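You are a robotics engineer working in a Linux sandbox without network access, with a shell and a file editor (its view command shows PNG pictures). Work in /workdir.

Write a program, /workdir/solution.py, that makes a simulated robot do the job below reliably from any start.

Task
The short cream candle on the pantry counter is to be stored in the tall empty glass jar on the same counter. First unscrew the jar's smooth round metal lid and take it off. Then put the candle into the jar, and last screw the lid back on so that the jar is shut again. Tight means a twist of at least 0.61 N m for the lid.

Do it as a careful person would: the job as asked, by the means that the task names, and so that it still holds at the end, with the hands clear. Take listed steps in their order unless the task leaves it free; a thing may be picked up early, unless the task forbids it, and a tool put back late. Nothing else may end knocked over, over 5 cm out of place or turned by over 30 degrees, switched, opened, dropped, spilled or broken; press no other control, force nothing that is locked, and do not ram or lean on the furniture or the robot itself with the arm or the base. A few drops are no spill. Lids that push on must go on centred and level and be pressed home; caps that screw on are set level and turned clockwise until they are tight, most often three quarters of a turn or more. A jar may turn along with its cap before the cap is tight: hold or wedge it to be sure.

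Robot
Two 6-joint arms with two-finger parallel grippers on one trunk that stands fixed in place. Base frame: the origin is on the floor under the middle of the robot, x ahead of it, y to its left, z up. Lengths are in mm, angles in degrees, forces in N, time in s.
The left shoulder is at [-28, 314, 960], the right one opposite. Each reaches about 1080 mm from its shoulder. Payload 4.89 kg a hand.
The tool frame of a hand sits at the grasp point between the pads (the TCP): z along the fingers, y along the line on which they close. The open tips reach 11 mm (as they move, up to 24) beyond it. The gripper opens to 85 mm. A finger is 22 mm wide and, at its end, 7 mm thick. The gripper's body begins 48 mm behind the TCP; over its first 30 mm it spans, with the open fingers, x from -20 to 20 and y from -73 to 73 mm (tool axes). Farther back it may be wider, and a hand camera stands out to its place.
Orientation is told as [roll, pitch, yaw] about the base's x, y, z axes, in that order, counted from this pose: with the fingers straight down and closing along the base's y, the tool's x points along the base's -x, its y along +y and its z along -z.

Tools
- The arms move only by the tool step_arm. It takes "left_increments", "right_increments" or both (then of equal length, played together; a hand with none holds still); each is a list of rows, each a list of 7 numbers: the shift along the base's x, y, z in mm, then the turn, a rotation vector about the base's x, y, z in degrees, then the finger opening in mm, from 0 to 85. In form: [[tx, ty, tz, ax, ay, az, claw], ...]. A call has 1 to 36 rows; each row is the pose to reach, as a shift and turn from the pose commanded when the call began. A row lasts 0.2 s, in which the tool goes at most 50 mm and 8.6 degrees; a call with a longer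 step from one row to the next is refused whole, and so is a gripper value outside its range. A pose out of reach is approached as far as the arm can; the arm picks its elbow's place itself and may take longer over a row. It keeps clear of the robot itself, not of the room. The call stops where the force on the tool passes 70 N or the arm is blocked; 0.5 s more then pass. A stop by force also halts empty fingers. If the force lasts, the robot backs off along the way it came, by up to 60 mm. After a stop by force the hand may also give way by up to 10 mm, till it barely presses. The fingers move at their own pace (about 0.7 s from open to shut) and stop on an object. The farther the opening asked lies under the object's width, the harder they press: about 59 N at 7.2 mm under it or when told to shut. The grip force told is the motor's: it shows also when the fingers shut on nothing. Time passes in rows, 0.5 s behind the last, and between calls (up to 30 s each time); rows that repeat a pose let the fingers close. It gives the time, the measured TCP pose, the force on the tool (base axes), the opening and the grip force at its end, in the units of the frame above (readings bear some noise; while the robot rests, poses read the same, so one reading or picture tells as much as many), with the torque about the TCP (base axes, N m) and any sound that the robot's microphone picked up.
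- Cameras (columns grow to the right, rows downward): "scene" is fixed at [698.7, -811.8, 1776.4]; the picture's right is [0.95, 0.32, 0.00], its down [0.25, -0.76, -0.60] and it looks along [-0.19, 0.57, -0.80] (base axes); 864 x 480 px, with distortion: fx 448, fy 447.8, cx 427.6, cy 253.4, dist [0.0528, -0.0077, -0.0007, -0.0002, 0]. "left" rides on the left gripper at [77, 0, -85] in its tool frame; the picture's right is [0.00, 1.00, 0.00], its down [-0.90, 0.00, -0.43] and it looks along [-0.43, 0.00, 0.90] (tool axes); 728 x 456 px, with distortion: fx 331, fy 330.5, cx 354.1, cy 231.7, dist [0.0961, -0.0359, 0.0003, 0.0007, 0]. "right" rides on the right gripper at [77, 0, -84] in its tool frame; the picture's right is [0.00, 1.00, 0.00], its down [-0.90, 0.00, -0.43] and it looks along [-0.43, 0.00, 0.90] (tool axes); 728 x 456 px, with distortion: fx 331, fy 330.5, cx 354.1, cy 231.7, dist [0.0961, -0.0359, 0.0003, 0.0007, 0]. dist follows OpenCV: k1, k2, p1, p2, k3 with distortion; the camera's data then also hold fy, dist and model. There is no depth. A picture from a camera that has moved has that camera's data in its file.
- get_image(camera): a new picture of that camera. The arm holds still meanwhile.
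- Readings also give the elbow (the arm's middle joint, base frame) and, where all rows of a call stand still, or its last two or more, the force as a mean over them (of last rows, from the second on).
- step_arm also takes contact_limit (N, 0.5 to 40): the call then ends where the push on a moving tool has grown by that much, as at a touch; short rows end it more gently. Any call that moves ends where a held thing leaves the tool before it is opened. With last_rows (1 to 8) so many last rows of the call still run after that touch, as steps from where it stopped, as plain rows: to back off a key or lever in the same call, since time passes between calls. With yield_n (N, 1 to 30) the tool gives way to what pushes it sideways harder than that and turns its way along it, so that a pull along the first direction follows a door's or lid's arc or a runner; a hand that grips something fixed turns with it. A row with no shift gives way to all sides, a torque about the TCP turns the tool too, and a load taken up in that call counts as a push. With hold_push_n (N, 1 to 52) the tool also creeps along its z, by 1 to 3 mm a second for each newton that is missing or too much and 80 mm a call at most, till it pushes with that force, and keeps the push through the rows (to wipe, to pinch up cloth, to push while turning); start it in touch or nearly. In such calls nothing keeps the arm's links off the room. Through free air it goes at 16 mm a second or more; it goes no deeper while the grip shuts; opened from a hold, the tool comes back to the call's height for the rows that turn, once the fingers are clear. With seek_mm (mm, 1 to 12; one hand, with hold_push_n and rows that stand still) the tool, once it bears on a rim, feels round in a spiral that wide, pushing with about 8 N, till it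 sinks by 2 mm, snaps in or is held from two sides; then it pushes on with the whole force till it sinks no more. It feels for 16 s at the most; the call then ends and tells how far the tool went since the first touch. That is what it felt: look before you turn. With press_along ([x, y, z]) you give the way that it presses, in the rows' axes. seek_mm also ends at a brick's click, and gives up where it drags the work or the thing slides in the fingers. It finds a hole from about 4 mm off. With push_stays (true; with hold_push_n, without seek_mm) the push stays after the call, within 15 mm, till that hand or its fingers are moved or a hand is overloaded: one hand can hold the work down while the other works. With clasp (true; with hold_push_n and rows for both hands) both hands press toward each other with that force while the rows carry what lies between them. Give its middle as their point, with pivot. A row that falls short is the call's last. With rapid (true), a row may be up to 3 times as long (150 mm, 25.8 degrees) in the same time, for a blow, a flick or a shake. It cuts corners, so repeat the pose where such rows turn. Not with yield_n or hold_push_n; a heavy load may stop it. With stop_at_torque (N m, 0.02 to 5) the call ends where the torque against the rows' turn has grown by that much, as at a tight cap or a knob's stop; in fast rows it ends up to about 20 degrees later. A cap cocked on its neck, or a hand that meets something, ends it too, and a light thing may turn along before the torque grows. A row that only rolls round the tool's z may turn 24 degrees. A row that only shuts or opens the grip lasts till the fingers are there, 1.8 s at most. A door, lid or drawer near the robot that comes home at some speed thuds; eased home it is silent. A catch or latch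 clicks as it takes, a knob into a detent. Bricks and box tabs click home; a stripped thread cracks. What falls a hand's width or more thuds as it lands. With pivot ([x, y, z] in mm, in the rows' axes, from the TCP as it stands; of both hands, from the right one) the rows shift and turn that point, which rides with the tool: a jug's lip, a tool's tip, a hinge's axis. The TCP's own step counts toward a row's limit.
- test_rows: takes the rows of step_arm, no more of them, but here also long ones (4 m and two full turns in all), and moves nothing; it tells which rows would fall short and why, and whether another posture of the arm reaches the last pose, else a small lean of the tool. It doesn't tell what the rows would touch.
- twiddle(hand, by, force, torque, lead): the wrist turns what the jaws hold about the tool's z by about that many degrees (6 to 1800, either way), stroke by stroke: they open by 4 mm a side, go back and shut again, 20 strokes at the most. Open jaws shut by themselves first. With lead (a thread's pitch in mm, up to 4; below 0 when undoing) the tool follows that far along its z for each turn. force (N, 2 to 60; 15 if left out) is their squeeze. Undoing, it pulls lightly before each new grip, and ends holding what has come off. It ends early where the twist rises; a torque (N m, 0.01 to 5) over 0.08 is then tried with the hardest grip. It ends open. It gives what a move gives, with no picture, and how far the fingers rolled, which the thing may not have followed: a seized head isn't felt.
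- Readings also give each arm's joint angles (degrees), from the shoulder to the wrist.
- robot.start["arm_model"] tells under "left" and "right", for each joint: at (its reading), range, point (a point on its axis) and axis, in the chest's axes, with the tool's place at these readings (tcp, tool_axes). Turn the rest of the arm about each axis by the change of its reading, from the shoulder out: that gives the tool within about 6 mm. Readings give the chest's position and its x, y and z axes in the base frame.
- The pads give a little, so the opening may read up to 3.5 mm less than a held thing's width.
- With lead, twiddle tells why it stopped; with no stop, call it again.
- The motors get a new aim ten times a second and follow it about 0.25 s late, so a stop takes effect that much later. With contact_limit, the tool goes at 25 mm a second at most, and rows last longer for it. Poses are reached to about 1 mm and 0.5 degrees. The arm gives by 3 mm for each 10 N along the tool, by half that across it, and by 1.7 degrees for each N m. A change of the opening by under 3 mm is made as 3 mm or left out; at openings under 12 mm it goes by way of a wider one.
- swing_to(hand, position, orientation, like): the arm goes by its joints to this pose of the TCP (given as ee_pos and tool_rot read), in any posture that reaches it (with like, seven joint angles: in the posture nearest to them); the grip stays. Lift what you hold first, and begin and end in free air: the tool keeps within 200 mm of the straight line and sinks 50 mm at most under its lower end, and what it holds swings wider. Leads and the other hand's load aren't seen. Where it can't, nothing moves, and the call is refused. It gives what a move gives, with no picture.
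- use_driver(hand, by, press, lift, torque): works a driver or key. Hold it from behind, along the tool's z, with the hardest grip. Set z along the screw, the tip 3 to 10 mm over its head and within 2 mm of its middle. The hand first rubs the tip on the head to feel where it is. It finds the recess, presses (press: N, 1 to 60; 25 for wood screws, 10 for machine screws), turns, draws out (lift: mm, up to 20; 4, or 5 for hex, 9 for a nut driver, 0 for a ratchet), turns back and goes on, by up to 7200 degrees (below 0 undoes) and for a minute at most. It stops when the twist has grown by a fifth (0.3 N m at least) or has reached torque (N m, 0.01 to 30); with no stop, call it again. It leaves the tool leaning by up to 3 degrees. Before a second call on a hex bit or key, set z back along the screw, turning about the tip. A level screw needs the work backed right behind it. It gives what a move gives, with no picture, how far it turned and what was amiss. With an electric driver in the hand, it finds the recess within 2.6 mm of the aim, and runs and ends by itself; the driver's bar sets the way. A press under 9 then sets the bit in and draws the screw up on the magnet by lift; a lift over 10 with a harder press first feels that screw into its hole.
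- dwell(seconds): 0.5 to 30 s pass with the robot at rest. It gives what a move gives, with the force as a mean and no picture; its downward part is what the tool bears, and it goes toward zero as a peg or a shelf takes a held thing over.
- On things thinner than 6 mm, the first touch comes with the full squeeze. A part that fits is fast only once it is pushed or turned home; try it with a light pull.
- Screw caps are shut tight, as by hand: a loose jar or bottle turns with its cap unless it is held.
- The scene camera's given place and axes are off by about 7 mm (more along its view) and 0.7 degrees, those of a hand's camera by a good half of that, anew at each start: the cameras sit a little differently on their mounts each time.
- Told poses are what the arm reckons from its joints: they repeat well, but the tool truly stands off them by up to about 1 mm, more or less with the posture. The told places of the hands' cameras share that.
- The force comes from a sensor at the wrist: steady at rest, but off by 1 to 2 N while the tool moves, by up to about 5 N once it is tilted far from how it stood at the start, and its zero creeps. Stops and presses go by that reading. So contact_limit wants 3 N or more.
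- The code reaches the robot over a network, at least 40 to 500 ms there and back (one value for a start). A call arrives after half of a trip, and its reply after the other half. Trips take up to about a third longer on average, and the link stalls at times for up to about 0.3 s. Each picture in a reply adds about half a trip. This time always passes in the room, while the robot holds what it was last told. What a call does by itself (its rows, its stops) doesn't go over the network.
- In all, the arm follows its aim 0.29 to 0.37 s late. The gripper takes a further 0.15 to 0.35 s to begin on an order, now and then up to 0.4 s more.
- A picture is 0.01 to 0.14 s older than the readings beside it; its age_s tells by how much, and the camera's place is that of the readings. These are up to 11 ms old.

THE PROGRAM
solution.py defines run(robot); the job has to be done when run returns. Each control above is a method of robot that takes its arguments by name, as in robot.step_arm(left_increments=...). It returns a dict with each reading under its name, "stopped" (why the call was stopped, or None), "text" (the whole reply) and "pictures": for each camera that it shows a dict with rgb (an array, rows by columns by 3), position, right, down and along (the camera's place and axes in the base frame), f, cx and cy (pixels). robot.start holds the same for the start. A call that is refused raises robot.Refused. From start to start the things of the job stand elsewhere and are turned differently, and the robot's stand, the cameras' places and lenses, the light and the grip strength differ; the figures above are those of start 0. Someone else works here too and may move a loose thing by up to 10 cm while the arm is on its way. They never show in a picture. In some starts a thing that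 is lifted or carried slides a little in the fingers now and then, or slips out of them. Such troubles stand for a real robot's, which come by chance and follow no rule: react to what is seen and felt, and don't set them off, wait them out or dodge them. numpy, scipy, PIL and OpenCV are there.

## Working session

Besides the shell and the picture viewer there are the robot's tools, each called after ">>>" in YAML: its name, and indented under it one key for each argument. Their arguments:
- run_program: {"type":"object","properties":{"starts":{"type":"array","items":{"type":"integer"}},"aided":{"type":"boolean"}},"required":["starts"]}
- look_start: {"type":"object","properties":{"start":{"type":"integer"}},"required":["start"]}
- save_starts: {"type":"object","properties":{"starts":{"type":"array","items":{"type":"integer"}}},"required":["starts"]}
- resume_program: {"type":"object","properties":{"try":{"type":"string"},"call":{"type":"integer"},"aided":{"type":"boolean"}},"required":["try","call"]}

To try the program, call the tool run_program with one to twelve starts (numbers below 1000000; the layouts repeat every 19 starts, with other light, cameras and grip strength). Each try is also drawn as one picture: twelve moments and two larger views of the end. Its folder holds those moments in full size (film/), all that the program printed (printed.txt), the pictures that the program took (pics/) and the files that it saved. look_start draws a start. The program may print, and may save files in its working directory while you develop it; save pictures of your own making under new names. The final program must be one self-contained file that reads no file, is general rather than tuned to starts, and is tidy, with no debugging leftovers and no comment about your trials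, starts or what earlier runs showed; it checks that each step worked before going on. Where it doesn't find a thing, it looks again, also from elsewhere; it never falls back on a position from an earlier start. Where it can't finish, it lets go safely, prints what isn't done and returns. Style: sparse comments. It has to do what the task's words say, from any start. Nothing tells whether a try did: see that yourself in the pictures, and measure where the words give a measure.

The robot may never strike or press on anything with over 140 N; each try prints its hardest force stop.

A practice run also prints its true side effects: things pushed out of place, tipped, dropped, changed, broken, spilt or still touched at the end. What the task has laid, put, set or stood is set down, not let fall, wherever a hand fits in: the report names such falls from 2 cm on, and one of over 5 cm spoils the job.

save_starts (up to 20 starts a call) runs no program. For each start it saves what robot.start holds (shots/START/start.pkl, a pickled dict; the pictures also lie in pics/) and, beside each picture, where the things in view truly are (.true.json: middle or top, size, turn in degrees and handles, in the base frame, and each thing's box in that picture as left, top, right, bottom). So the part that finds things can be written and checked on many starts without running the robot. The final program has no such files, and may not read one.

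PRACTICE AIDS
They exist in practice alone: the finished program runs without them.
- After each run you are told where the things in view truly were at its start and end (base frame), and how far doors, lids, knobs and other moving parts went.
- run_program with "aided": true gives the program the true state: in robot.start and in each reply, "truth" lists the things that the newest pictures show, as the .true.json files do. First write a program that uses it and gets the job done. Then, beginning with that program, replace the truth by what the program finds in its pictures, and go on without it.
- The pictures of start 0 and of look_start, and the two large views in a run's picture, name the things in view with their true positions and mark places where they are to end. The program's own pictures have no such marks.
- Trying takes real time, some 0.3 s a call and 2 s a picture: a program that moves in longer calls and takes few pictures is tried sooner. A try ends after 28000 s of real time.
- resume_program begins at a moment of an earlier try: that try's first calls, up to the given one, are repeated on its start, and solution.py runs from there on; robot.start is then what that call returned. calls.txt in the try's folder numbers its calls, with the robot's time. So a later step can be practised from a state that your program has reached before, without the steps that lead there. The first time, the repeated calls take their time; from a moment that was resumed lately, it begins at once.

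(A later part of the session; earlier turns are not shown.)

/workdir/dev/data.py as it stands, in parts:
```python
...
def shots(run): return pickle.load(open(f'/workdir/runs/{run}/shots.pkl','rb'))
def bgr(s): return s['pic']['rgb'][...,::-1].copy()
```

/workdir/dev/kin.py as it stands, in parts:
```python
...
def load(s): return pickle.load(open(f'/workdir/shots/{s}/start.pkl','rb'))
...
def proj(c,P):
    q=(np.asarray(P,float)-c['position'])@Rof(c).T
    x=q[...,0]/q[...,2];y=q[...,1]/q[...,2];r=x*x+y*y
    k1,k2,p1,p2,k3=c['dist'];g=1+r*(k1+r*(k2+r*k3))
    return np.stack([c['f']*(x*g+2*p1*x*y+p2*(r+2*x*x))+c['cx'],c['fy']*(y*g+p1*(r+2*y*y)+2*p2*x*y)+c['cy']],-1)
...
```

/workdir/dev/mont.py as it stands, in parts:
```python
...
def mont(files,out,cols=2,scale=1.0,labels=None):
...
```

View /workdir/dev/m0.jpg

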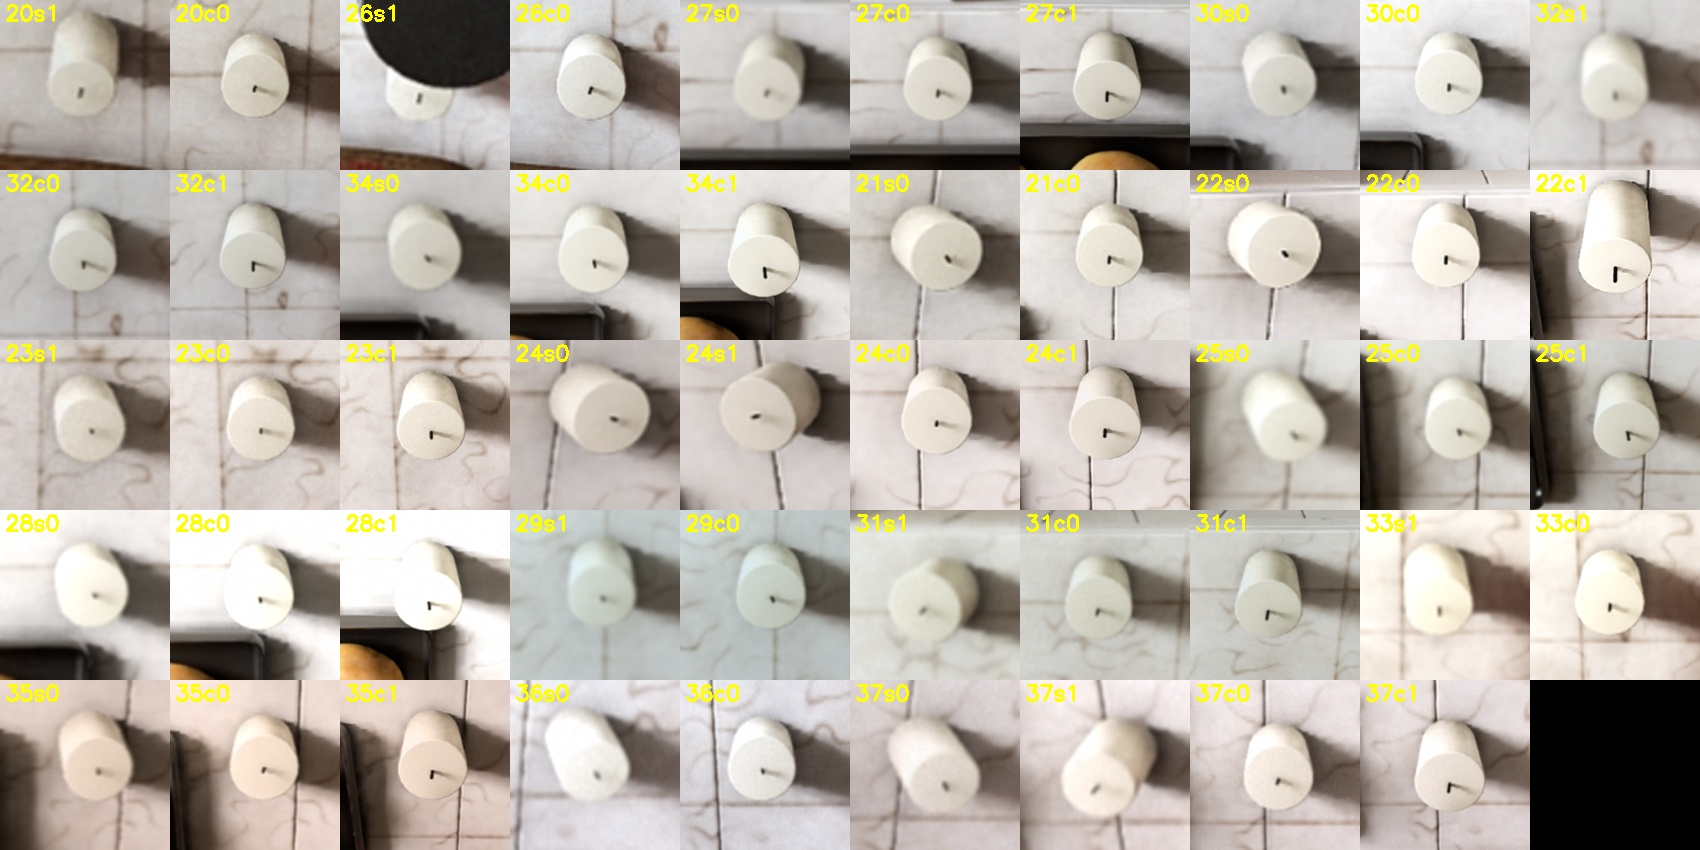

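```bash
cd /workdir; ls; ls dev; cat dev/base.py; cat dev/kin.py; cat dev/data.py; cat dev/mont.py
```

```text
dev
pics
runs
shots
solution.py
start0
base.py
data.py
kin.py
m.jpg
m0.jpg
m1.jpg
m2.jpg
mont.py
import numpy as np, cv2, pickle, time
from scipy.spatial.transform import Rotation as Rot
DOWN=np.diag([-1.,1,-1])
def down(yaw=0,pitch=0): return Rot.from_euler('xyz',[0,pitch,yaw],degrees=True).as_matrix()@DOWN
def side(yaw,pitch=0):
    a,b=np.radians([yaw,pitch])
    z=np.array([np.cos(a)*np.cos(b),np.sin(a)*np.cos(b),-np.sin(b)]);y=np.array([np.sin(a),-np.cos(a),0])
    return np.c_[np.cross(y,z),y,z]
def rpy(R): return Rot.from_matrix(R@DOWN).as_euler('xyz',degrees=True).tolist()
class B:
    def __init__(s,robot):
        s.r=robot;s.last=robot.start;s.claw={h:min(85,robot.start[h+'_gripper_width']) for h in('left','right')};s.shots=[];s.T={};s.note(robot.start,'start')
    def note(s,rep,tag):
        if 'left_ee_pos' in rep: s.last=rep
        if rep.get('truth'):
            t=rep['truth']
            for x in (t['things'] if isinstance(t,dict) else t): s.T[x['name']]=x
        if not tag.startswith('pic'):
            h='left' if ' left' in tag else 'right'
            extra=[l for l in rep['text'].split('\n') if not l.startswith(('left','right','chest','time'))]
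            print('==',tag,'|',rep.get('stopped'),extra)
            print('    t',rep['time_s'],rep[h+'_ee_pos'],rep[h+'_tool_rot'],'F',rep.get(h+'_mean force',rep[h+'_ft_force']),'M',rep[h+'_ft_torque'],'w',rep[h+'_gripper_width'],rep[h+'_finger_force'],'LM',rep['left_ft_torque'],'LF',rep['left_ft_force'])
        print('      T',[(k,s.T[k]['centre'],s.T[k].get('yaw'),s.T[k].get('tilt')) for k in('lid','candle','empty jar') if k in s.T]) if tag.startswith('pic') else 0
        return rep
    def pose(s,h): return np.array(s.last[h+'_ee_pos']),Rot.from_euler('xyz',s.last[h+'_tool_rot'],degrees=True).as_matrix()@DOWN
    def rows(s,h,p=None,R=None,claw=None,v=40,w=8,hold=0):
        p0,R0=s.pose(h)
        d=np.zeros(3) if p is None else np.array(p)-p0
        a=np.zeros(3) if R is None else Rot.from_matrix(R@R0.T).as_rotvec(degrees=True)
        if claw is not None: s.claw[h]=claw
        n=int(max(1,np.ceil(np.linalg.norm(d)/v),np.ceil(np.linalg.norm(a)/w)))
        return [list(map(float,np.r_[d*min(1,k/n),a*min(1,k/n),s.claw[h]])) for k in range(1,n+1+hold)]
    def go(s,h,p=None,R=None,claw=None,v=40,w=8,hold=0,**kw):
        return s.note(s.r.step_arm(**{h+'_increments':s.rows(h,p,R,claw,v,w,hold)},**kw),f'go {h} {p} {kw}')
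    def by(s,h,d=(0,0,0),a=(0,0,0),claw=None,v=40,w=8,hold=0,**kw):
        d=np.array(d,float);a=np.array(a,float)
        if claw is not None: s.claw[h]=claw
        n=int(max(1,np.ceil(np.linalg.norm(d)/v),np.ceil(np.linalg.norm(a)/w)))
        rows=[list(map(float,np.r_[d*min(1,k/n),a*min(1,k/n),s.claw[h]])) for k in range(1,n+1+hold)]
        return s.note(s.r.step_arm(**{h+'_increments':rows},**kw),f'by {h} {d} {a} {claw} {kw}')
    def pic(s,c,tag=''):
        rep=s.r.get_image(camera=c)
        s.note(rep,'pic '+c+tag)
        s.shots.append(dict(cam=c,tag=tag,pic=rep['pictures'][c],truth=dict(s.T),read={k:v for k,v in s.last.items() if k not in('pictures','text')}))
        pickle.dump(s.shots,open('shots.pkl','wb'))
        return rep['pictures'][c]
import numpy as np,pickle,json
from scipy.spatial.transform import Rotation as Rot
from scipy.optimize import least_squares
def load(s): return pickle.load(open(f'/workdir/shots/{s}/start.pkl','rb'))
def truth(s):
    T={}
    for c in ('scene','left','right'):
        for t in json.load(open(f'/workdir/shots/{s}/pics/000_{c}.true.json'))['things']: T[t['name']]=t
    return T
def fk(m,q):
    R=np.eye(3);t=np.zeros(3);pts=[]
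    for i in range(7):
        p=np.array(m['point'][i]);a=np.array(m['axis'][i])
        pts.append(R@p+t+[0,0,960])
        if np.linalg.norm(a)<.5: continue
        r=Rot.from_rotvec(a/np.linalg.norm(a)*np.radians(q[i]-m['at'][i])).as_matrix()
        t=t+R@(p-r@p);R=R@r
    return R@np.array(m['tcp'])+t+[0,0,960],R@np.array(m['tool_axes']).T,np.array(pts)
def ik(m,p,R,q0):
    idx=[0,1,3,4,5,6]
    def f(x):
        q=np.zeros(7);q[idx]=x
        P,Q,_=fk(m,q)
        return np.r_[P-p,Rot.from_matrix(Q@R.T).as_rotvec()*300]
    r=least_squares(f,np.array(q0,float)[idx])
    q=np.zeros(7);q[idx]=r.x
    return q,np.abs(r.fun).max()
def side(yaw,pitch=0):
    z=np.array([np.cos(np.radians(yaw))*np.cos(np.radians(pitch)),np.sin(np.radians(yaw))*np.cos(np.radians(pitch)),-np.sin(np.radians(pitch))])
    y=np.array([np.sin(np.radians(yaw)),-np.cos(np.radians(yaw)),0])
    return np.c_[np.cross(y,z),y,z]
import cv2
def Kof(c): return np.array([[c['f'],0,c['cx']],[0,c['fy'],c['cy']],[0,0,1.]])
def Rof(c): return np.array([c['right'],c['down'],c['along']],float)
def ray(c,uv):
    n=cv2.undistortPoints(np.array(uv,float).reshape(-1,1,2),Kof(c),np.array(c['dist'],float)).reshape(-1,2)
    return np.c_[n,np.ones(len(n))]@Rof(c)
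def onz(c,uv,z):
    d=ray(c,uv);p=np.array(c['position'])
    return p+d*((z-p[2])/d[:,2])[:,None]
def proj(c,P):
    q=(np.asarray(P,float)-c['position'])@Rof(c).T
    x=q[...,0]/q[...,2];y=q[...,1]/q[...,2];r=x*x+y*y
    k1,k2,p1,p2,k3=c['dist'];g=1+r*(k1+r*(k2+r*k3))
    return np.stack([c['f']*(x*g+2*p1*x*y+p2*(r+2*x*x))+c['cx'],c['fy']*(y*g+p1*(r+2*y*y)+2*p2*x*y)+c['cy']],-1)
def ortho(c,z=875,xr=(520,1150),yr=(-950,450),s=1.5):
    X,Y=np.meshgrid(np.arange(xr[1],xr[0],-s),np.arange(yr[1],yr[0],-s),indexing='ij')
    uv=proj(c,np.stack([X,Y,np.full_like(X,z)],-1)).astype(np.float32)
    return cv2.remap(c['rgb'][...,::-1].copy(),uv[...,0],uv[...,1],cv2.INTER_LINEAR)
import pickle,glob,numpy as np,cv2
from mont import mont
def shots(run): return pickle.load(open(f'/workdir/runs/{run}/shots.pkl','rb'))
def bgr(s): return s['pic']['rgb'][...,::-1].copy()
import cv2,numpy as np,sys
def mont(files,out,cols=2,scale=1.0,labels=None):
    ims=[]
    for i,f in enumerate(files):
        im=cv2.imread(f) if isinstance(f,str) else f.copy()
        if scale!=1: im=cv2.resize(im,None,fx=scale,fy=scale,interpolation=cv2.INTER_AREA if scale<1 else cv2.INTER_CUBIC)
        if labels: cv2.putText(im,str(labels[i]),(5,20),0,0.7,(0,255,255),2)
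        ims.append(im)
    h=max(i.shape[0] for i in ims);w=max(i.shape[1] for i in ims)
    rows=(len(ims)+cols-1)//cols
    M=np.zeros((rows*h,cols*w,3),np.uint8)
    for k,im in enumerate(ims):
        M[k//cols*h:k//cols*h+im.shape[0],k%cols*w:k%cols*w+im.shape[1]]=im
    cv2.imwrite(out,M)
```

```bash
cd /workdir; cat solution.py | tail -70; ls runs; du -sh runs
```

```text
DOWN=np.diag([-1.,1,-1])
def down(yaw=0,pitch=0): return Rot.from_euler('xyz',[0,pitch,yaw],degrees=True).as_matrix()@DOWN
def side(yaw,pitch=0):
    a,b=np.radians([yaw,pitch])
    z=np.array([np.cos(a)*np.cos(b),np.sin(a)*np.cos(b),-np.sin(b)]);y=np.array([np.sin(a),-np.cos(a),0])
    return np.c_[np.cross(y,z),y,z]
def rpy(R): return Rot.from_matrix(R@DOWN).as_euler('xyz',degrees=True).tolist()
class B:
    def __init__(s,robot):
        s.r=robot;s.last=robot.start;s.claw={h:min(85,robot.start[h+'_gripper_width']) for h in('left','right')};s.shots=[];s.T={};s.note(robot.start,'start')
    def note(s,rep,tag):
        if 'left_ee_pos' in rep: s.last=rep
        if rep.get('truth'):
            t=rep['truth']
            for x in (t['things'] if isinstance(t,dict) else t): s.T[x['name']]=x
        if not tag.startswith('pic'):
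            h='left' if ' left' in tag else 'right'
            extra=[l for l in rep['text'].split('\n') if not l.startswith(('left','right','chest','time'))]
            print('==',tag,'|',rep.get('stopped'),extra)
            print('    t',rep['time_s'],rep[h+'_ee_pos'],rep[h+'_tool_rot'],'F',rep.get(h+'_mean force',rep[h+'_ft_force']),'M',rep[h+'_ft_torque'],'w',rep[h+'_gripper_width'],rep[h+'_finger_force'],'LM',rep['left_ft_torque'],'LF',rep['left_ft_force'])
        print('      T',[(k,s.T[k]['centre'],s.T[k].get('yaw'),s.T[k].get('tilt')) for k in('lid','candle','empty jar') if k in s.T]) if tag.startswith('pic') else 0
        return rep
    def pose(s,h): return np.array(s.last[h+'_ee_pos']),Rot.from_euler('xyz',s.last[h+'_tool_rot'],degrees=True).as_matrix()@DOWN
    def rows(s,h,p=None,R=None,claw=None,v=40,w=8,hold=0):
        p0,R0=s.pose(h)
        d=np.zeros(3) if p is None else np.array(p)-p0
        a=np.zeros(3) if R is None else Rot.from_matrix(R@R0.T).as_rotvec(degrees=True)
        if claw is not None: s.claw[h]=claw
        n=int(max(1,np.ceil(np.linalg.norm(d)/v),np.ceil(np.linalg.norm(a)/w)))
        return [list(map(float,np.r_[d*min(1,k/n),a*min(1,k/n),s.claw[h]])) for k in range(1,n+1+hold)]
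    def go(s,h,p=None,R=None,claw=None,v=40,w=8,hold=0,**kw):
        return s.note(s.r.step_arm(**{h+'_increments':s.rows(h,p,R,claw,v,w,hold)},**kw),f'go {h} {p} {kw}')
    def by(s,h,d=(0,0,0),a=(0,0,0),claw=None,v=40,w=8,hold=0,**kw):
        d=np.array(d,float);a=np.array(a,float)
        if claw is not None: s.claw[h]=claw
        n=int(max(1,np.ceil(np.linalg.norm(d)/v),np.ceil(np.linalg.norm(a)/w)))
        rows=[list(map(float,np.r_[d*min(1,k/n),a*min(1,k/n),s.claw[h]])) for k in range(1,n+1+hold)]
        return s.note(s.r.step_arm(**{h+'_increments':rows},**kw),f'by {h} {d} {a} {claw} {kw}')
    def pic(s,c,tag=''):
        rep=s.r.get_image(camera=c)
        s.note(rep,'pic '+c+tag)
        s.shots.append(dict(cam=c,tag=tag,pic=rep['pictures'][c],truth=dict(s.T),read={k:v for k,v in s.last.items() if k not in('pictures','text')}))
        pickle.dump(s.shots,open('shots.pkl','wb'))
        return rep['pictures'][c]
import builtins
def run(robot):
    global print
    print=lambda *a,**k:None
    b=B(robot)
    for c in('scene','left','right'): b.shots.append(dict(cam=c,tag='start',pic=robot.start['pictures'][c],truth=dict(b.T)))
    b.go('left',[430,330,1240],down(0))
    b.go('right',[640,-520,1230],down(0),hold=1);b.pic('right','s0')
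    b.note(robot.swing_to(hand='left',position=[450,200,1120],orientation=rpy(side(-35)),like=[20,10,0,120,40,-70,0]),'swing')
    builtins.print(b.last['left_joint angles'],b.last['stopped'])
    b.pic('left','standby')
    b.go('right',[640,-260,1230],down(0),hold=1);b.pic('right','s1')
    b.go('right',[640,0,1230],down(0),hold=1);b.pic('right','s2')
    J=b.T['empty jar']['centre'][:2]
    b.go('right',[620,J[1],1105],down(0),hold=1);b.pic('right','j0')
    for k,(z,yaw) in enumerate(((1100,0),(1080,80),(1080,-80))):
        J=b.T['empty jar']['centre'][:2]
        b.go('right',[*J,z],down(yaw),hold=1);b.pic('right','j%d'%(k+1))
    C=b.T['candle']['centre'][:2]
    b.go('right',[*J,1085],down(0))
    b.go('right',[*C,1075],down(0),hold=1,contact_limit=15 if C[0]>780 else 40) if C[0]>780 else b.go('right',[*C,1075],down(0),hold=1)
    b.pic('right','c0')
    C=b.T['candle']['centre'][:2]
    if np.hypot(*np.subtract(C,J))>170 and C[0]<770:
        b.go('right',[*C,975],down(0),hold=1);b.pic('right','c1')
    builtins.print({k:(v['centre'],v.get('size'),v.get('yaw')) for k,v in b.T.items() if k in('slotted wooden block','rice sack','roll pan')})
002_start0
003_start0
004_start0
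005_start0
006_start0
007_start0
008_start0
009_start0
010_start0
011_start20
011_start26
011_start27
011_start30
011_start32
011_start34
012_start21
012_start22
012_start23
012_start24
012_start25
012_start28
012_start29
012_start31
012_start33
012_start35
012_start36
012_start37
556M	runs
```

```bash
cd /workdir/dev; cat > t1.py <<'E'
from data import *
S=shots('012_start28')
print([(s['cam'],s['tag']) for s in S])
sel=[s for s in S if s['tag'] in('s0','s1','s2','j1','j2','c0')]
mont([bgr(s) for s in sel],'m.jpg',2,1.0,[s['tag'] for s in sel])
import json
print(json.dumps(S[-1]['truth'])[:3000])
E
python t1.py
```

```text
[('scene', 'start'), ('left', 'start'), ('right', 'start'), ('right', 's0'), ('left', 'standby'), ('right', 's1'), ('right', 's2'), ('right', 'j0'), ('right', 'j1'), ('right', 'j2'), ('right', 'j3'), ('right', 'c0'), ('right', 'c1')]
{"empty jar": {"name": "empty jar", "centre": [658.0, -55.0, 962.0], "size": [82.0, 82.0, 174.0], "yaw": -50.0, "tilt": 0, "foot_top_z": [875.0, 1049.0]}, "candle": {"name": "candle", "centre": [656.0, -483.0, 901.0], "size": [38.0, 38.0, 52.0], "yaw": 61.0, "tilt": 0, "foot_top_z": [875.0, 927.0]}, "lid": {"name": "lid", "centre": [658.0, -55.0, 1045.0], "size": [67.0, 67.0, 14.0], "yaw": -50.0, "tilt": 0, "foot_top_z": [1038.0, 1052.0]}, "microwave timer dial": {"name": "microwave timer dial", "centre": [769.0, 94.0, 1012.0], "handles": [[767.0, 94.0, 1012.0]], "moves": "turns", "axis": [1.0, 0.0, 0.0], "pivot": [779.0, 94.0, 1012.0], "now": 0.0, "shut_open": [0.0, 180.0]}, "microwave door": {"name": "microwave door", "centre": [788.0, 305.0, 987.0], "handles": [[754.0, 160.0, 1010.0]], "moves": "turns", "axis": [0.0, 0.0, -1.0], "pivot": [797.0, 479.0, 875.0], "now": 0.0, "shut_open": [0.0, 95.0]}, "bread roll": {"name":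 "bread roll", "centre": [760.0, -655.0, 902.0], "corners": [[800.0, -674.0, 897.0], [779.0, -614.0, 896.0], [721.0, -637.0, 891.0], [742.0, -697.0, 895.0]], "top_z": 933.0}, "roll pan": {"name": "roll pan", "centre": [760.0, -600.0, 885.0], "size": [240.0, 130.0, 20.0], "yaw": -90.0, "tilt": 0, "foot_top_z": [875.0, 895.0]}, "noodle bowl": {"name": "noodle bowl", "centre": [918.0, -364.0, 1484.0], "size": [188.0, 188.0, 102.0], "yaw": -90.0, "tilt": 0, "foot_top_z": [1433.0, 1535.0]}, "rice sack": {"name": "rice sack", "centre": [962.0, -344.0, 1034.0], "size": [306.0, 181.0, 319.0], "yaw": -96.0, "tilt": 0, "foot_top_z": [875.0, 1194.0]}, "microwave stop button": {"name": "microwave stop button", "centre": [776.0, 113.0, 949.0], "handles": [[774.0, 113.0, 949.0]], "moves": "slides", "axis": [1.0, 0.0, 0.0], "now": -0.0, "shut_open": [0.0, 3.0]}, "microwave start button": {"name": "microwave start button", "centre": [776.0, 76.0, 949.0], "handles": [[774.0, 76.0, 949.0]], "moves": "slides", "axis": [1.0, 0.0, 0.0], "now": -0.0, "shut_open": [0.0, 3.0]}, "stoneware bowl": {"name": "stoneware bowl", "centre": [905.0, -169.0, 1466.0], "size": [160.0, 160.0, 65.0], "yaw": -90.0, "tilt": 0, "foot_top_z": [1433.0, 1498.0]}, "slotted wooden block": {"name": "slotted wooden block", "centre": [837.0, -90.0, 975.0], "size": [128.0, 175.0, 200.0], "yaw": -94.0, "tilt": 0, "foot_top_z": [875.0, 1075.0]}, "lunch plate": {"name": "lunch plate", "centre": [946.0, 45.0, 1468.0], "size": [236.0, 236.0, 22.0], "yaw": -88.0, "tilt": 0, "foot_top_z": [1457.0, 1479.0]}, "side plate": {"name": "side plate", "centre": [945.0, 42.0, 1493.0], "size": [194.0, 194.0, 22.0], "yaw": -90.0, "tilt": 0, "foot_top_z": [1482.0, 1504.0]}, "dutch oven lid": {"name": "dutch oven lid", "centre": [935.0, 276.0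, 1247.0], "size": [276.0, 276.0, 68.0], "yaw": -90.0, "tilt": 0, "foot_top_z": [1213.0, 1281.0], "handles": [[935.0, 276.0, 1275.0]]}, "baking cupboard latch": {"name": "baking cupboard latch", "centre": [595.0, -18.0, 733.0], "handles": [[587.0, -23.0, 733.0
```

View /workdir/dev/m.jpg

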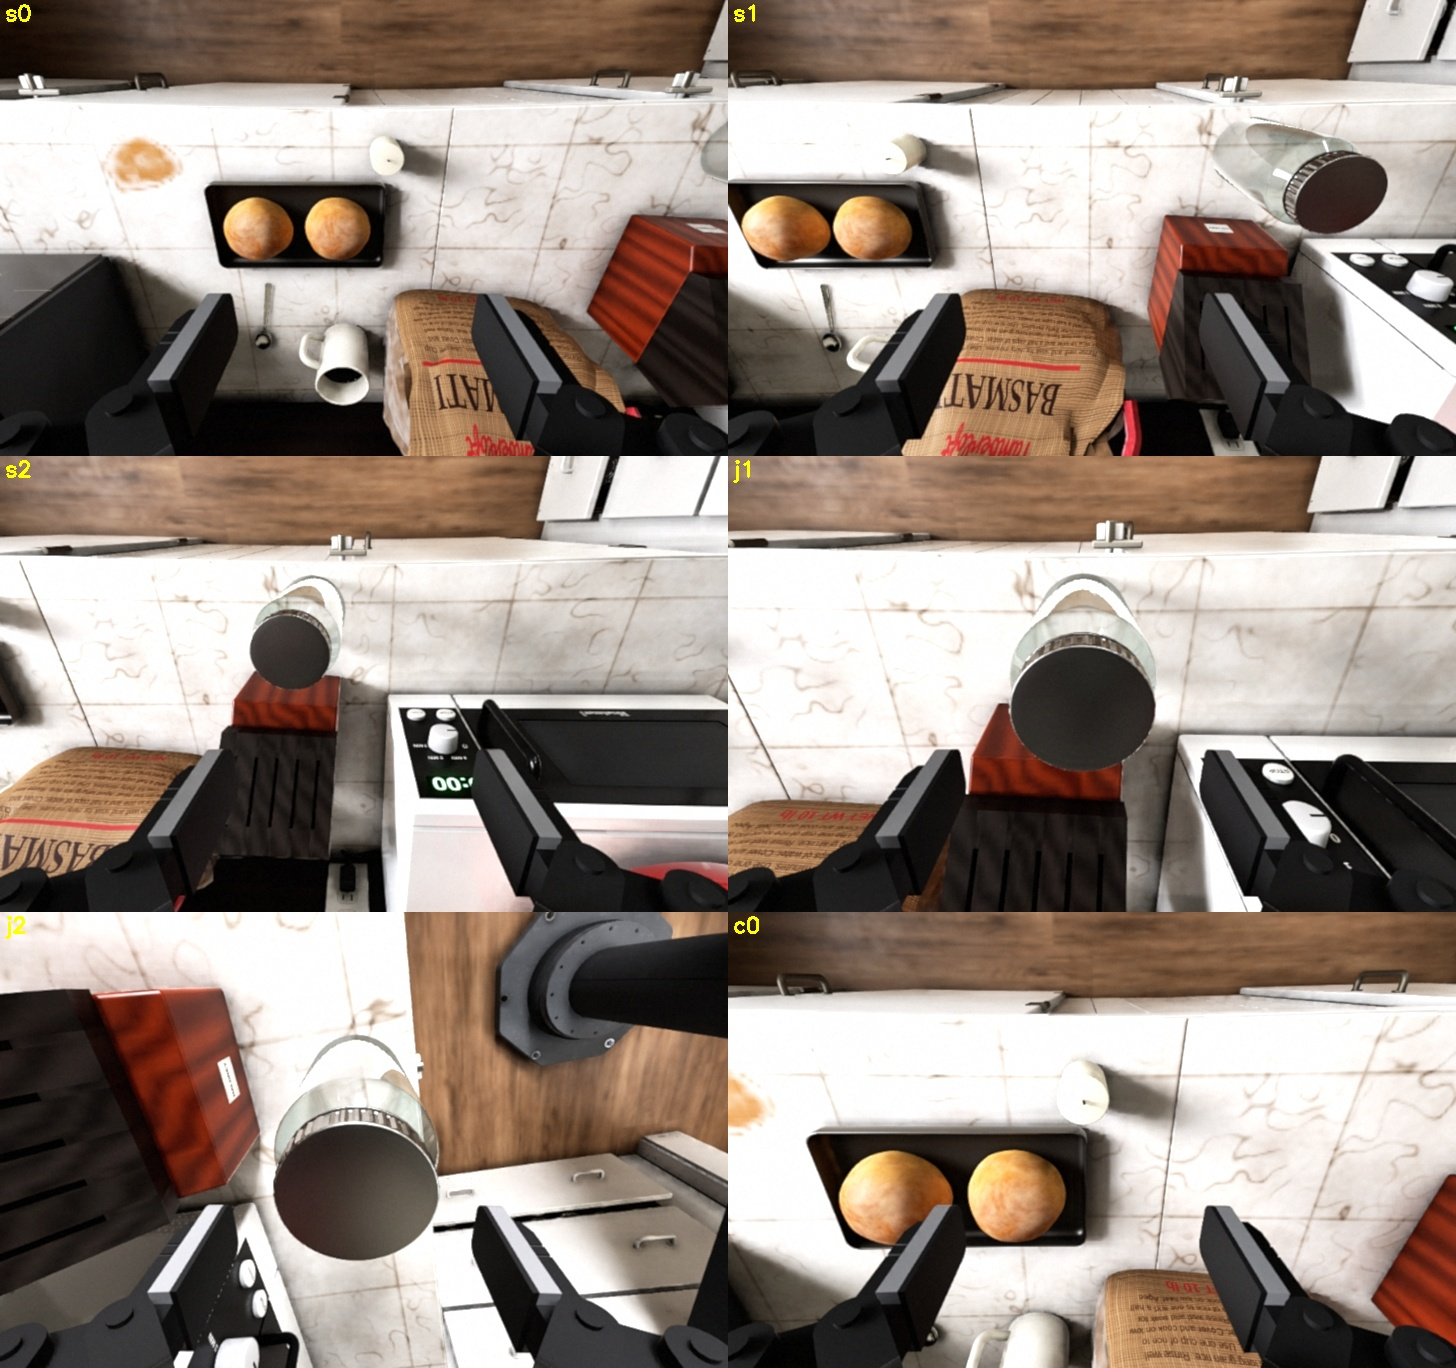

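```bash
cd /workdir/dev; cat > bench.py <<'E'
import glob,pickle,numpy as np,os
def allshots(pat=('011_*','012_*')):
    out=[]
    for p in pat:
        for d in sorted(glob.glob('/workdir/runs/'+p)):
            if not os.path.exists(d+'/shots.pkl'): continue
            for s in pickle.load(open(d+'/shots.pkl','rb')):
                s['run']=os.path.basename(d);out.append(s)
    return out
E
cat > t2.py <<'E'
from bench import *
from kin import *
import cv2,time
from mont import mont
S=[s for s in allshots() if s['cam']=='right' and s['tag']!='start']
print(len(S))
def plan(c,z,box,step):
    X,Y=np.meshgrid(np.arange(box[0],box[1],step),np.arange(box[2],box[3],step),indexing='ij')
    P=np.stack([X,Y,np.full_like(X,z)],-1)
    uv=proj(c,P).astype(np.float32)
    h,w=c['rgb'].shape[:2]
    ok=((P-c['position'])@np.array(c['along'])>20)&(uv[...,0]>1)&(uv[...,0]<w-2)&(uv[...,1]>1)&(uv[...,1]<h-2)
    d=(P-c['position']);ok&=d@np.array(c['along'])>0.55*np.linalg.norm(d,axis=-1)
    return cv2.remap(c['rgb'].astype(np.float32),uv[...,0],uv[...,1],cv2.INTER_LINEAR),ok,X,Y
def ring(im,ok,r,eps):
    L=np.log(im+20)
    L=cv2.GaussianBlur(L,(0,0),0.8)
    gx=cv2.Sobel(L,cv2.CV_32F,0,1,ksize=3)/8;gy=cv2.Sobel(L,cv2.CV_32F,1,0,ksize=3)/8
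    a=(gx*gx-gy*gy).sum(-1);b=(2*gx*gy).sum(-1);m=(gx*gx+gy*gy).sum(-1)+eps**2
    a=a/m*ok;b=b/m*ok
    n=int(r+3);u,v=np.mgrid[-n:n+1,-n:n+1].astype(np.float32)
    rr=np.hypot(u,v)+1e-6;k=np.exp(-(rr-r)**2/(2*.7**2));k/=k.sum()
    sc=cv2.filter2D(a,-1,k*(u*u-v*v)/rr**2)+cv2.filter2D(b,-1,k*2*u*v/rr**2)
    inner=(rr<r*.8).astype(np.float32);inner/=inner.sum()
    rough=cv2.filter2D(1-eps**2/m,-1,inner)
    return sc,rough
for s in S:
    if s['tag'] not in('s0','s1','s2'): continue
    c=s['pic'];T=s['truth']['lid']['centre']
    im,ok,X,Y=plan(c,1052,(560,900,-560,260),1.5)
    sc,ro=ring(im,ok,33/1.5,.03)
    q=sc-ro
    d=np.hypot(X-T[0],Y-T[1])
    uv=proj(c,[T[0],T[1],1052])
    i=np.unravel_index(np.where(d<12,q,-9).argmax(),q.shape);j=np.unravel_index(np.where(d>=12,q,-9).argmax(),q.shape)
    if 30<uv[0]<700: print(s['run'],s['tag'],uv.round(),'true %.2f %.2f err %.1f  false %.2f %.2f'%(sc[i],ro[i],d[i],sc[j],ro[j]),X[j],Y[j])
    else: print(s['run'],s['tag'],'                                       false %.2f %.2f'%(sc[j],ro[j]),X[j],Y[j])
E
time python t2.py
```

```text
155
011_start20 s0                                        false 0.11 0.00 833.0 -114.5
011_start20 s1 [453. 243.] true 0.79 0.42 err 3.6  false 0.41 0.23 672.5 -113.0
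011_start20 s2 [155. 244.] true 0.80 0.28 err 3.5  false 0.42 0.21 644.0 -209.0
011_start26 s0 [673. 239.] true 0.87 0.48 err 1.5  false 0.31 0.19 614.0 -479.0
011_start26 s1 [363. 240.] true 0.97 0.35 err 1.5  false 0.38 0.05 609.5 -480.5
011_start26 s2 [ 57. 240.] true 0.74 0.36 err 4.7  false 0.37 0.18 609.5 -212.0
011_start27 s0 [693. 258.] true 0.58 0.24 err 1.0  false 0.14 0.01 807.5 -126.5
011_start27 s1 [388. 257.] true 0.94 0.13 err 1.0  false 0.35 0.18 863.0 44.5
011_start27 s2 [ 92. 258.] true 0.84 0.19 err 4.3  false 0.55 0.34 705.5 -215.0
011_start30 s0 [580. 296.] true 0.87 0.37 err 2.2  false 0.10 0.00 804.5 -126.5
011_start30 s1 [302. 295.] true 0.84 0.27 err 5.3  false 0.62 0.39 740.0 -303.5
011_start30 s2                                        false 0.51 0.29 746.0 -299.0
011_start32 s0                                        false 0.30 0.16 614.0 -480.5
011_start32 s1                                        false 0.31 0.01 846.5 58.0
011_start32 s2 [464. 200.] true 0.90 0.23 err 2.2  false 0.24 0.04 878.0 110.5
011_start34 s0 [692. 225.] true 0.57 0.36 err 7.1  false 0.10 0.01 585.5 -224.0
011_start34 s1 [375. 226.] true 0.98 0.18 err 1.1  false 0.43 0.16 762.5 -467.0
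011_start34 s2 [ 63. 227.] true 0.72 0.35 err 7.0  false 0.24 0.04 888.5 122.5
012_start21 s0 [691. 192.] true 0.60 0.36 err 2.5  false 0.10 0.01 585.5 -227.0
012_start21 s1 [357. 194.] true 0.97 0.29 err 3.8  false 0.50 0.18 758.0 -458.0
012_start21 s2 [ 30. 193.] true 0.50 0.54 err 8.5  false 0.25 0.05 879.5 122.5
012_start22 s0 [691. 240.] true 0.59 0.34 err 1.8  false 0.11 0.01 819.5 -120.5
012_start22 s1 [378. 240.] true 0.97 0.15 err 1.8  false 0.48 0.18 756.5 -459.5
012_start22 s2 [ 73. 240.] true 0.75 0.27 err 4.3  false 0.23 0.03 878.0 118.0
012_start23 s0                                        false 0.30 0.16 614.0 -479.0
012_start23 s1 [690. 196.] true 0.62 0.43 err 2.5  false 0.27 0.05 843.5 53.5
012_start23 s2 [360. 198.] true 0.94 0.35 err 4.6  false 0.21 0.05 887.0 95.5
012_start24 s0                                        false 0.28 0.18 609.5 -480.5
012_start24 s1 [574. 216.] true 0.88 0.13 err 7.4  false 0.46 0.16 668.0 -65.0
012_start24 s2 [265. 217.] true 0.86 0.20 err 5.0  false 0.64 0.30 662.0 -71.0
012_start25 s0                                        false 0.33 0.13 615.5 -474.5
012_start25 s1                                        false 0.32 0.01 858.5 68.5
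012_start25 s2 [462. 215.] true 0.89 0.23 err 7.0  false 0.22 0.02 884.0 98.5
012_start28 s0                                        false 0.10 0.01 821.0 -119.0
012_start28 s1 [607. 199.] true 0.94 0.21 err 3.5  false 0.39 0.04 609.5 -480.5
012_start28 s2 [287. 200.] true 0.84 0.31 err 6.1  false 0.25 0.04 881.0 119.5
012_start29 s0                                        false 0.32 0.15 614.0 -476.0
012_start29 s1 [487. 210.] true 0.90 0.21 err 5.7  false 0.25 0.01 845.0 62.5
012_start29 s2 [176. 211.] true 0.88 0.29 err 2.9  false 0.23 0.03 887.0 137.5
012_start31 s0                                        false 0.31 0.14 620.0 -510.5
012_start31 s1 [689. 244.] true 0.79 0.47 err 8.2  false 0.27 0.05 858.5 4.0
012_start31 s2 [379. 243.] true 0.68 0.31 err 5.4  false 0.24 0.04 888.5 22.0
012_start33 s0                                        false 0.31 0.16 615.5 -482.0
012_start33 s1 [496. 201.] true 0.90 0.20 err 2.5  false 0.44 0.11 764.0 -467.0
012_start33 s2 [181. 200.] true 0.86 0.31 err 4.6  false 0.23 0.02 887.0 113.5
012_start35 s0                                        false 0.36 0.17 611.0 -509.0
012_start35 s1 [585. 204.] true 0.97 0.24 err 7.5  false 0.55 0.28 662.0 -59.0
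012_start35 s2 [267. 204.] true 0.77 0.27 err 6.0  false 0.63 0.37 656.0 -60.5
012_start36 s0 [621. 233.] true 0.83 0.33 err 2.5  false 0.30 0.11 615.5 -510.5
012_start36 s1 [313. 233.] true 0.94 0.34 err 1.0  false 0.31 0.09 842.0 1.0
012_start36 s2                                        false 0.29 0.08 887.0 121.0
012_start37 s0                                        false 0.29 0.13 618.5 -477.5
012_start37 s1                                        false 0.37 0.12 614.0 -482.0
012_start37 s2 [377. 187.] true 0.98 0.29 err 6.3  false 0.27 0.05 897.5 97.0
real	0m2.283s
user	0m2.146s
sys	0m0.325s
```

```bash
cd /workdir/dev; cat > t3.py <<'E'
from bench import *
from kin import *
import cv2,time
from mont import mont
S=[s for s in allshots() if s['cam']=='right' and s['tag'] in('c1',)]
ims=[];lab=[]
for s in S:
    c=s['pic'];T=s['truth']['candle']['centre']
    uv=proj(c,[T[0],T[1],927]).astype(int)
    im=c['rgb'][...,::-1][max(0,uv[1]-110):uv[1]+70,max(0,uv[0]-90):uv[0]+90]
    ims.append(cv2.resize(im,(360,360),interpolation=cv2.INTER_CUBIC));lab.append(s['run'][-2:])
    a=np.linspace(0,6.28,24)
    p=proj(c,np.c_[T[0]+11*np.cos(a),T[1]+11*np.sin(a),np.full(24,927)]).astype(int)
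    q=proj(c,np.c_[T[0]+50*np.cos(a),T[1]+50*np.sin(a),np.full(24,875)]).astype(int)
    print(s['run'],np.median(c['rgb'][p[:,1],p[:,0]],0),np.median(c['rgb'][q[:,1],q[:,0]],0))
mont(ims,'m.jpg',4,1,lab)
E
time python t3.py
```

```text
011_start27 [213.  209.5 197. ] [189.  186.  176.5]
011_start32 [202.  199.  188.5] [194.  190.5 188.5]
011_start34 [233.5 230.5 218. ] [224.  220.  214.5]
012_start22 [249.5 243.  231. ] [243.  235.  224.5]
012_start23 [234. 225. 211.] [222.  210.5 199.5]
012_start24 [228.  218.  206.5] [221.  213.  209.5]
012_start25 [210.5 207.5 193.5] [182.5 177.5 164.5]
012_start28 [255. 255. 254.] [254.  254.5 253.5]
012_start31 [204.5 202.5 188.5] [186.5 185.5 175.5]
012_start35 [236. 215. 197.] [216.  196.  181.5]
012_start37 [235.5 224.5 214. ] [223. 212. 205.]
real	0m0.855s
user	0m0.548s
sys	0m0.381s
```

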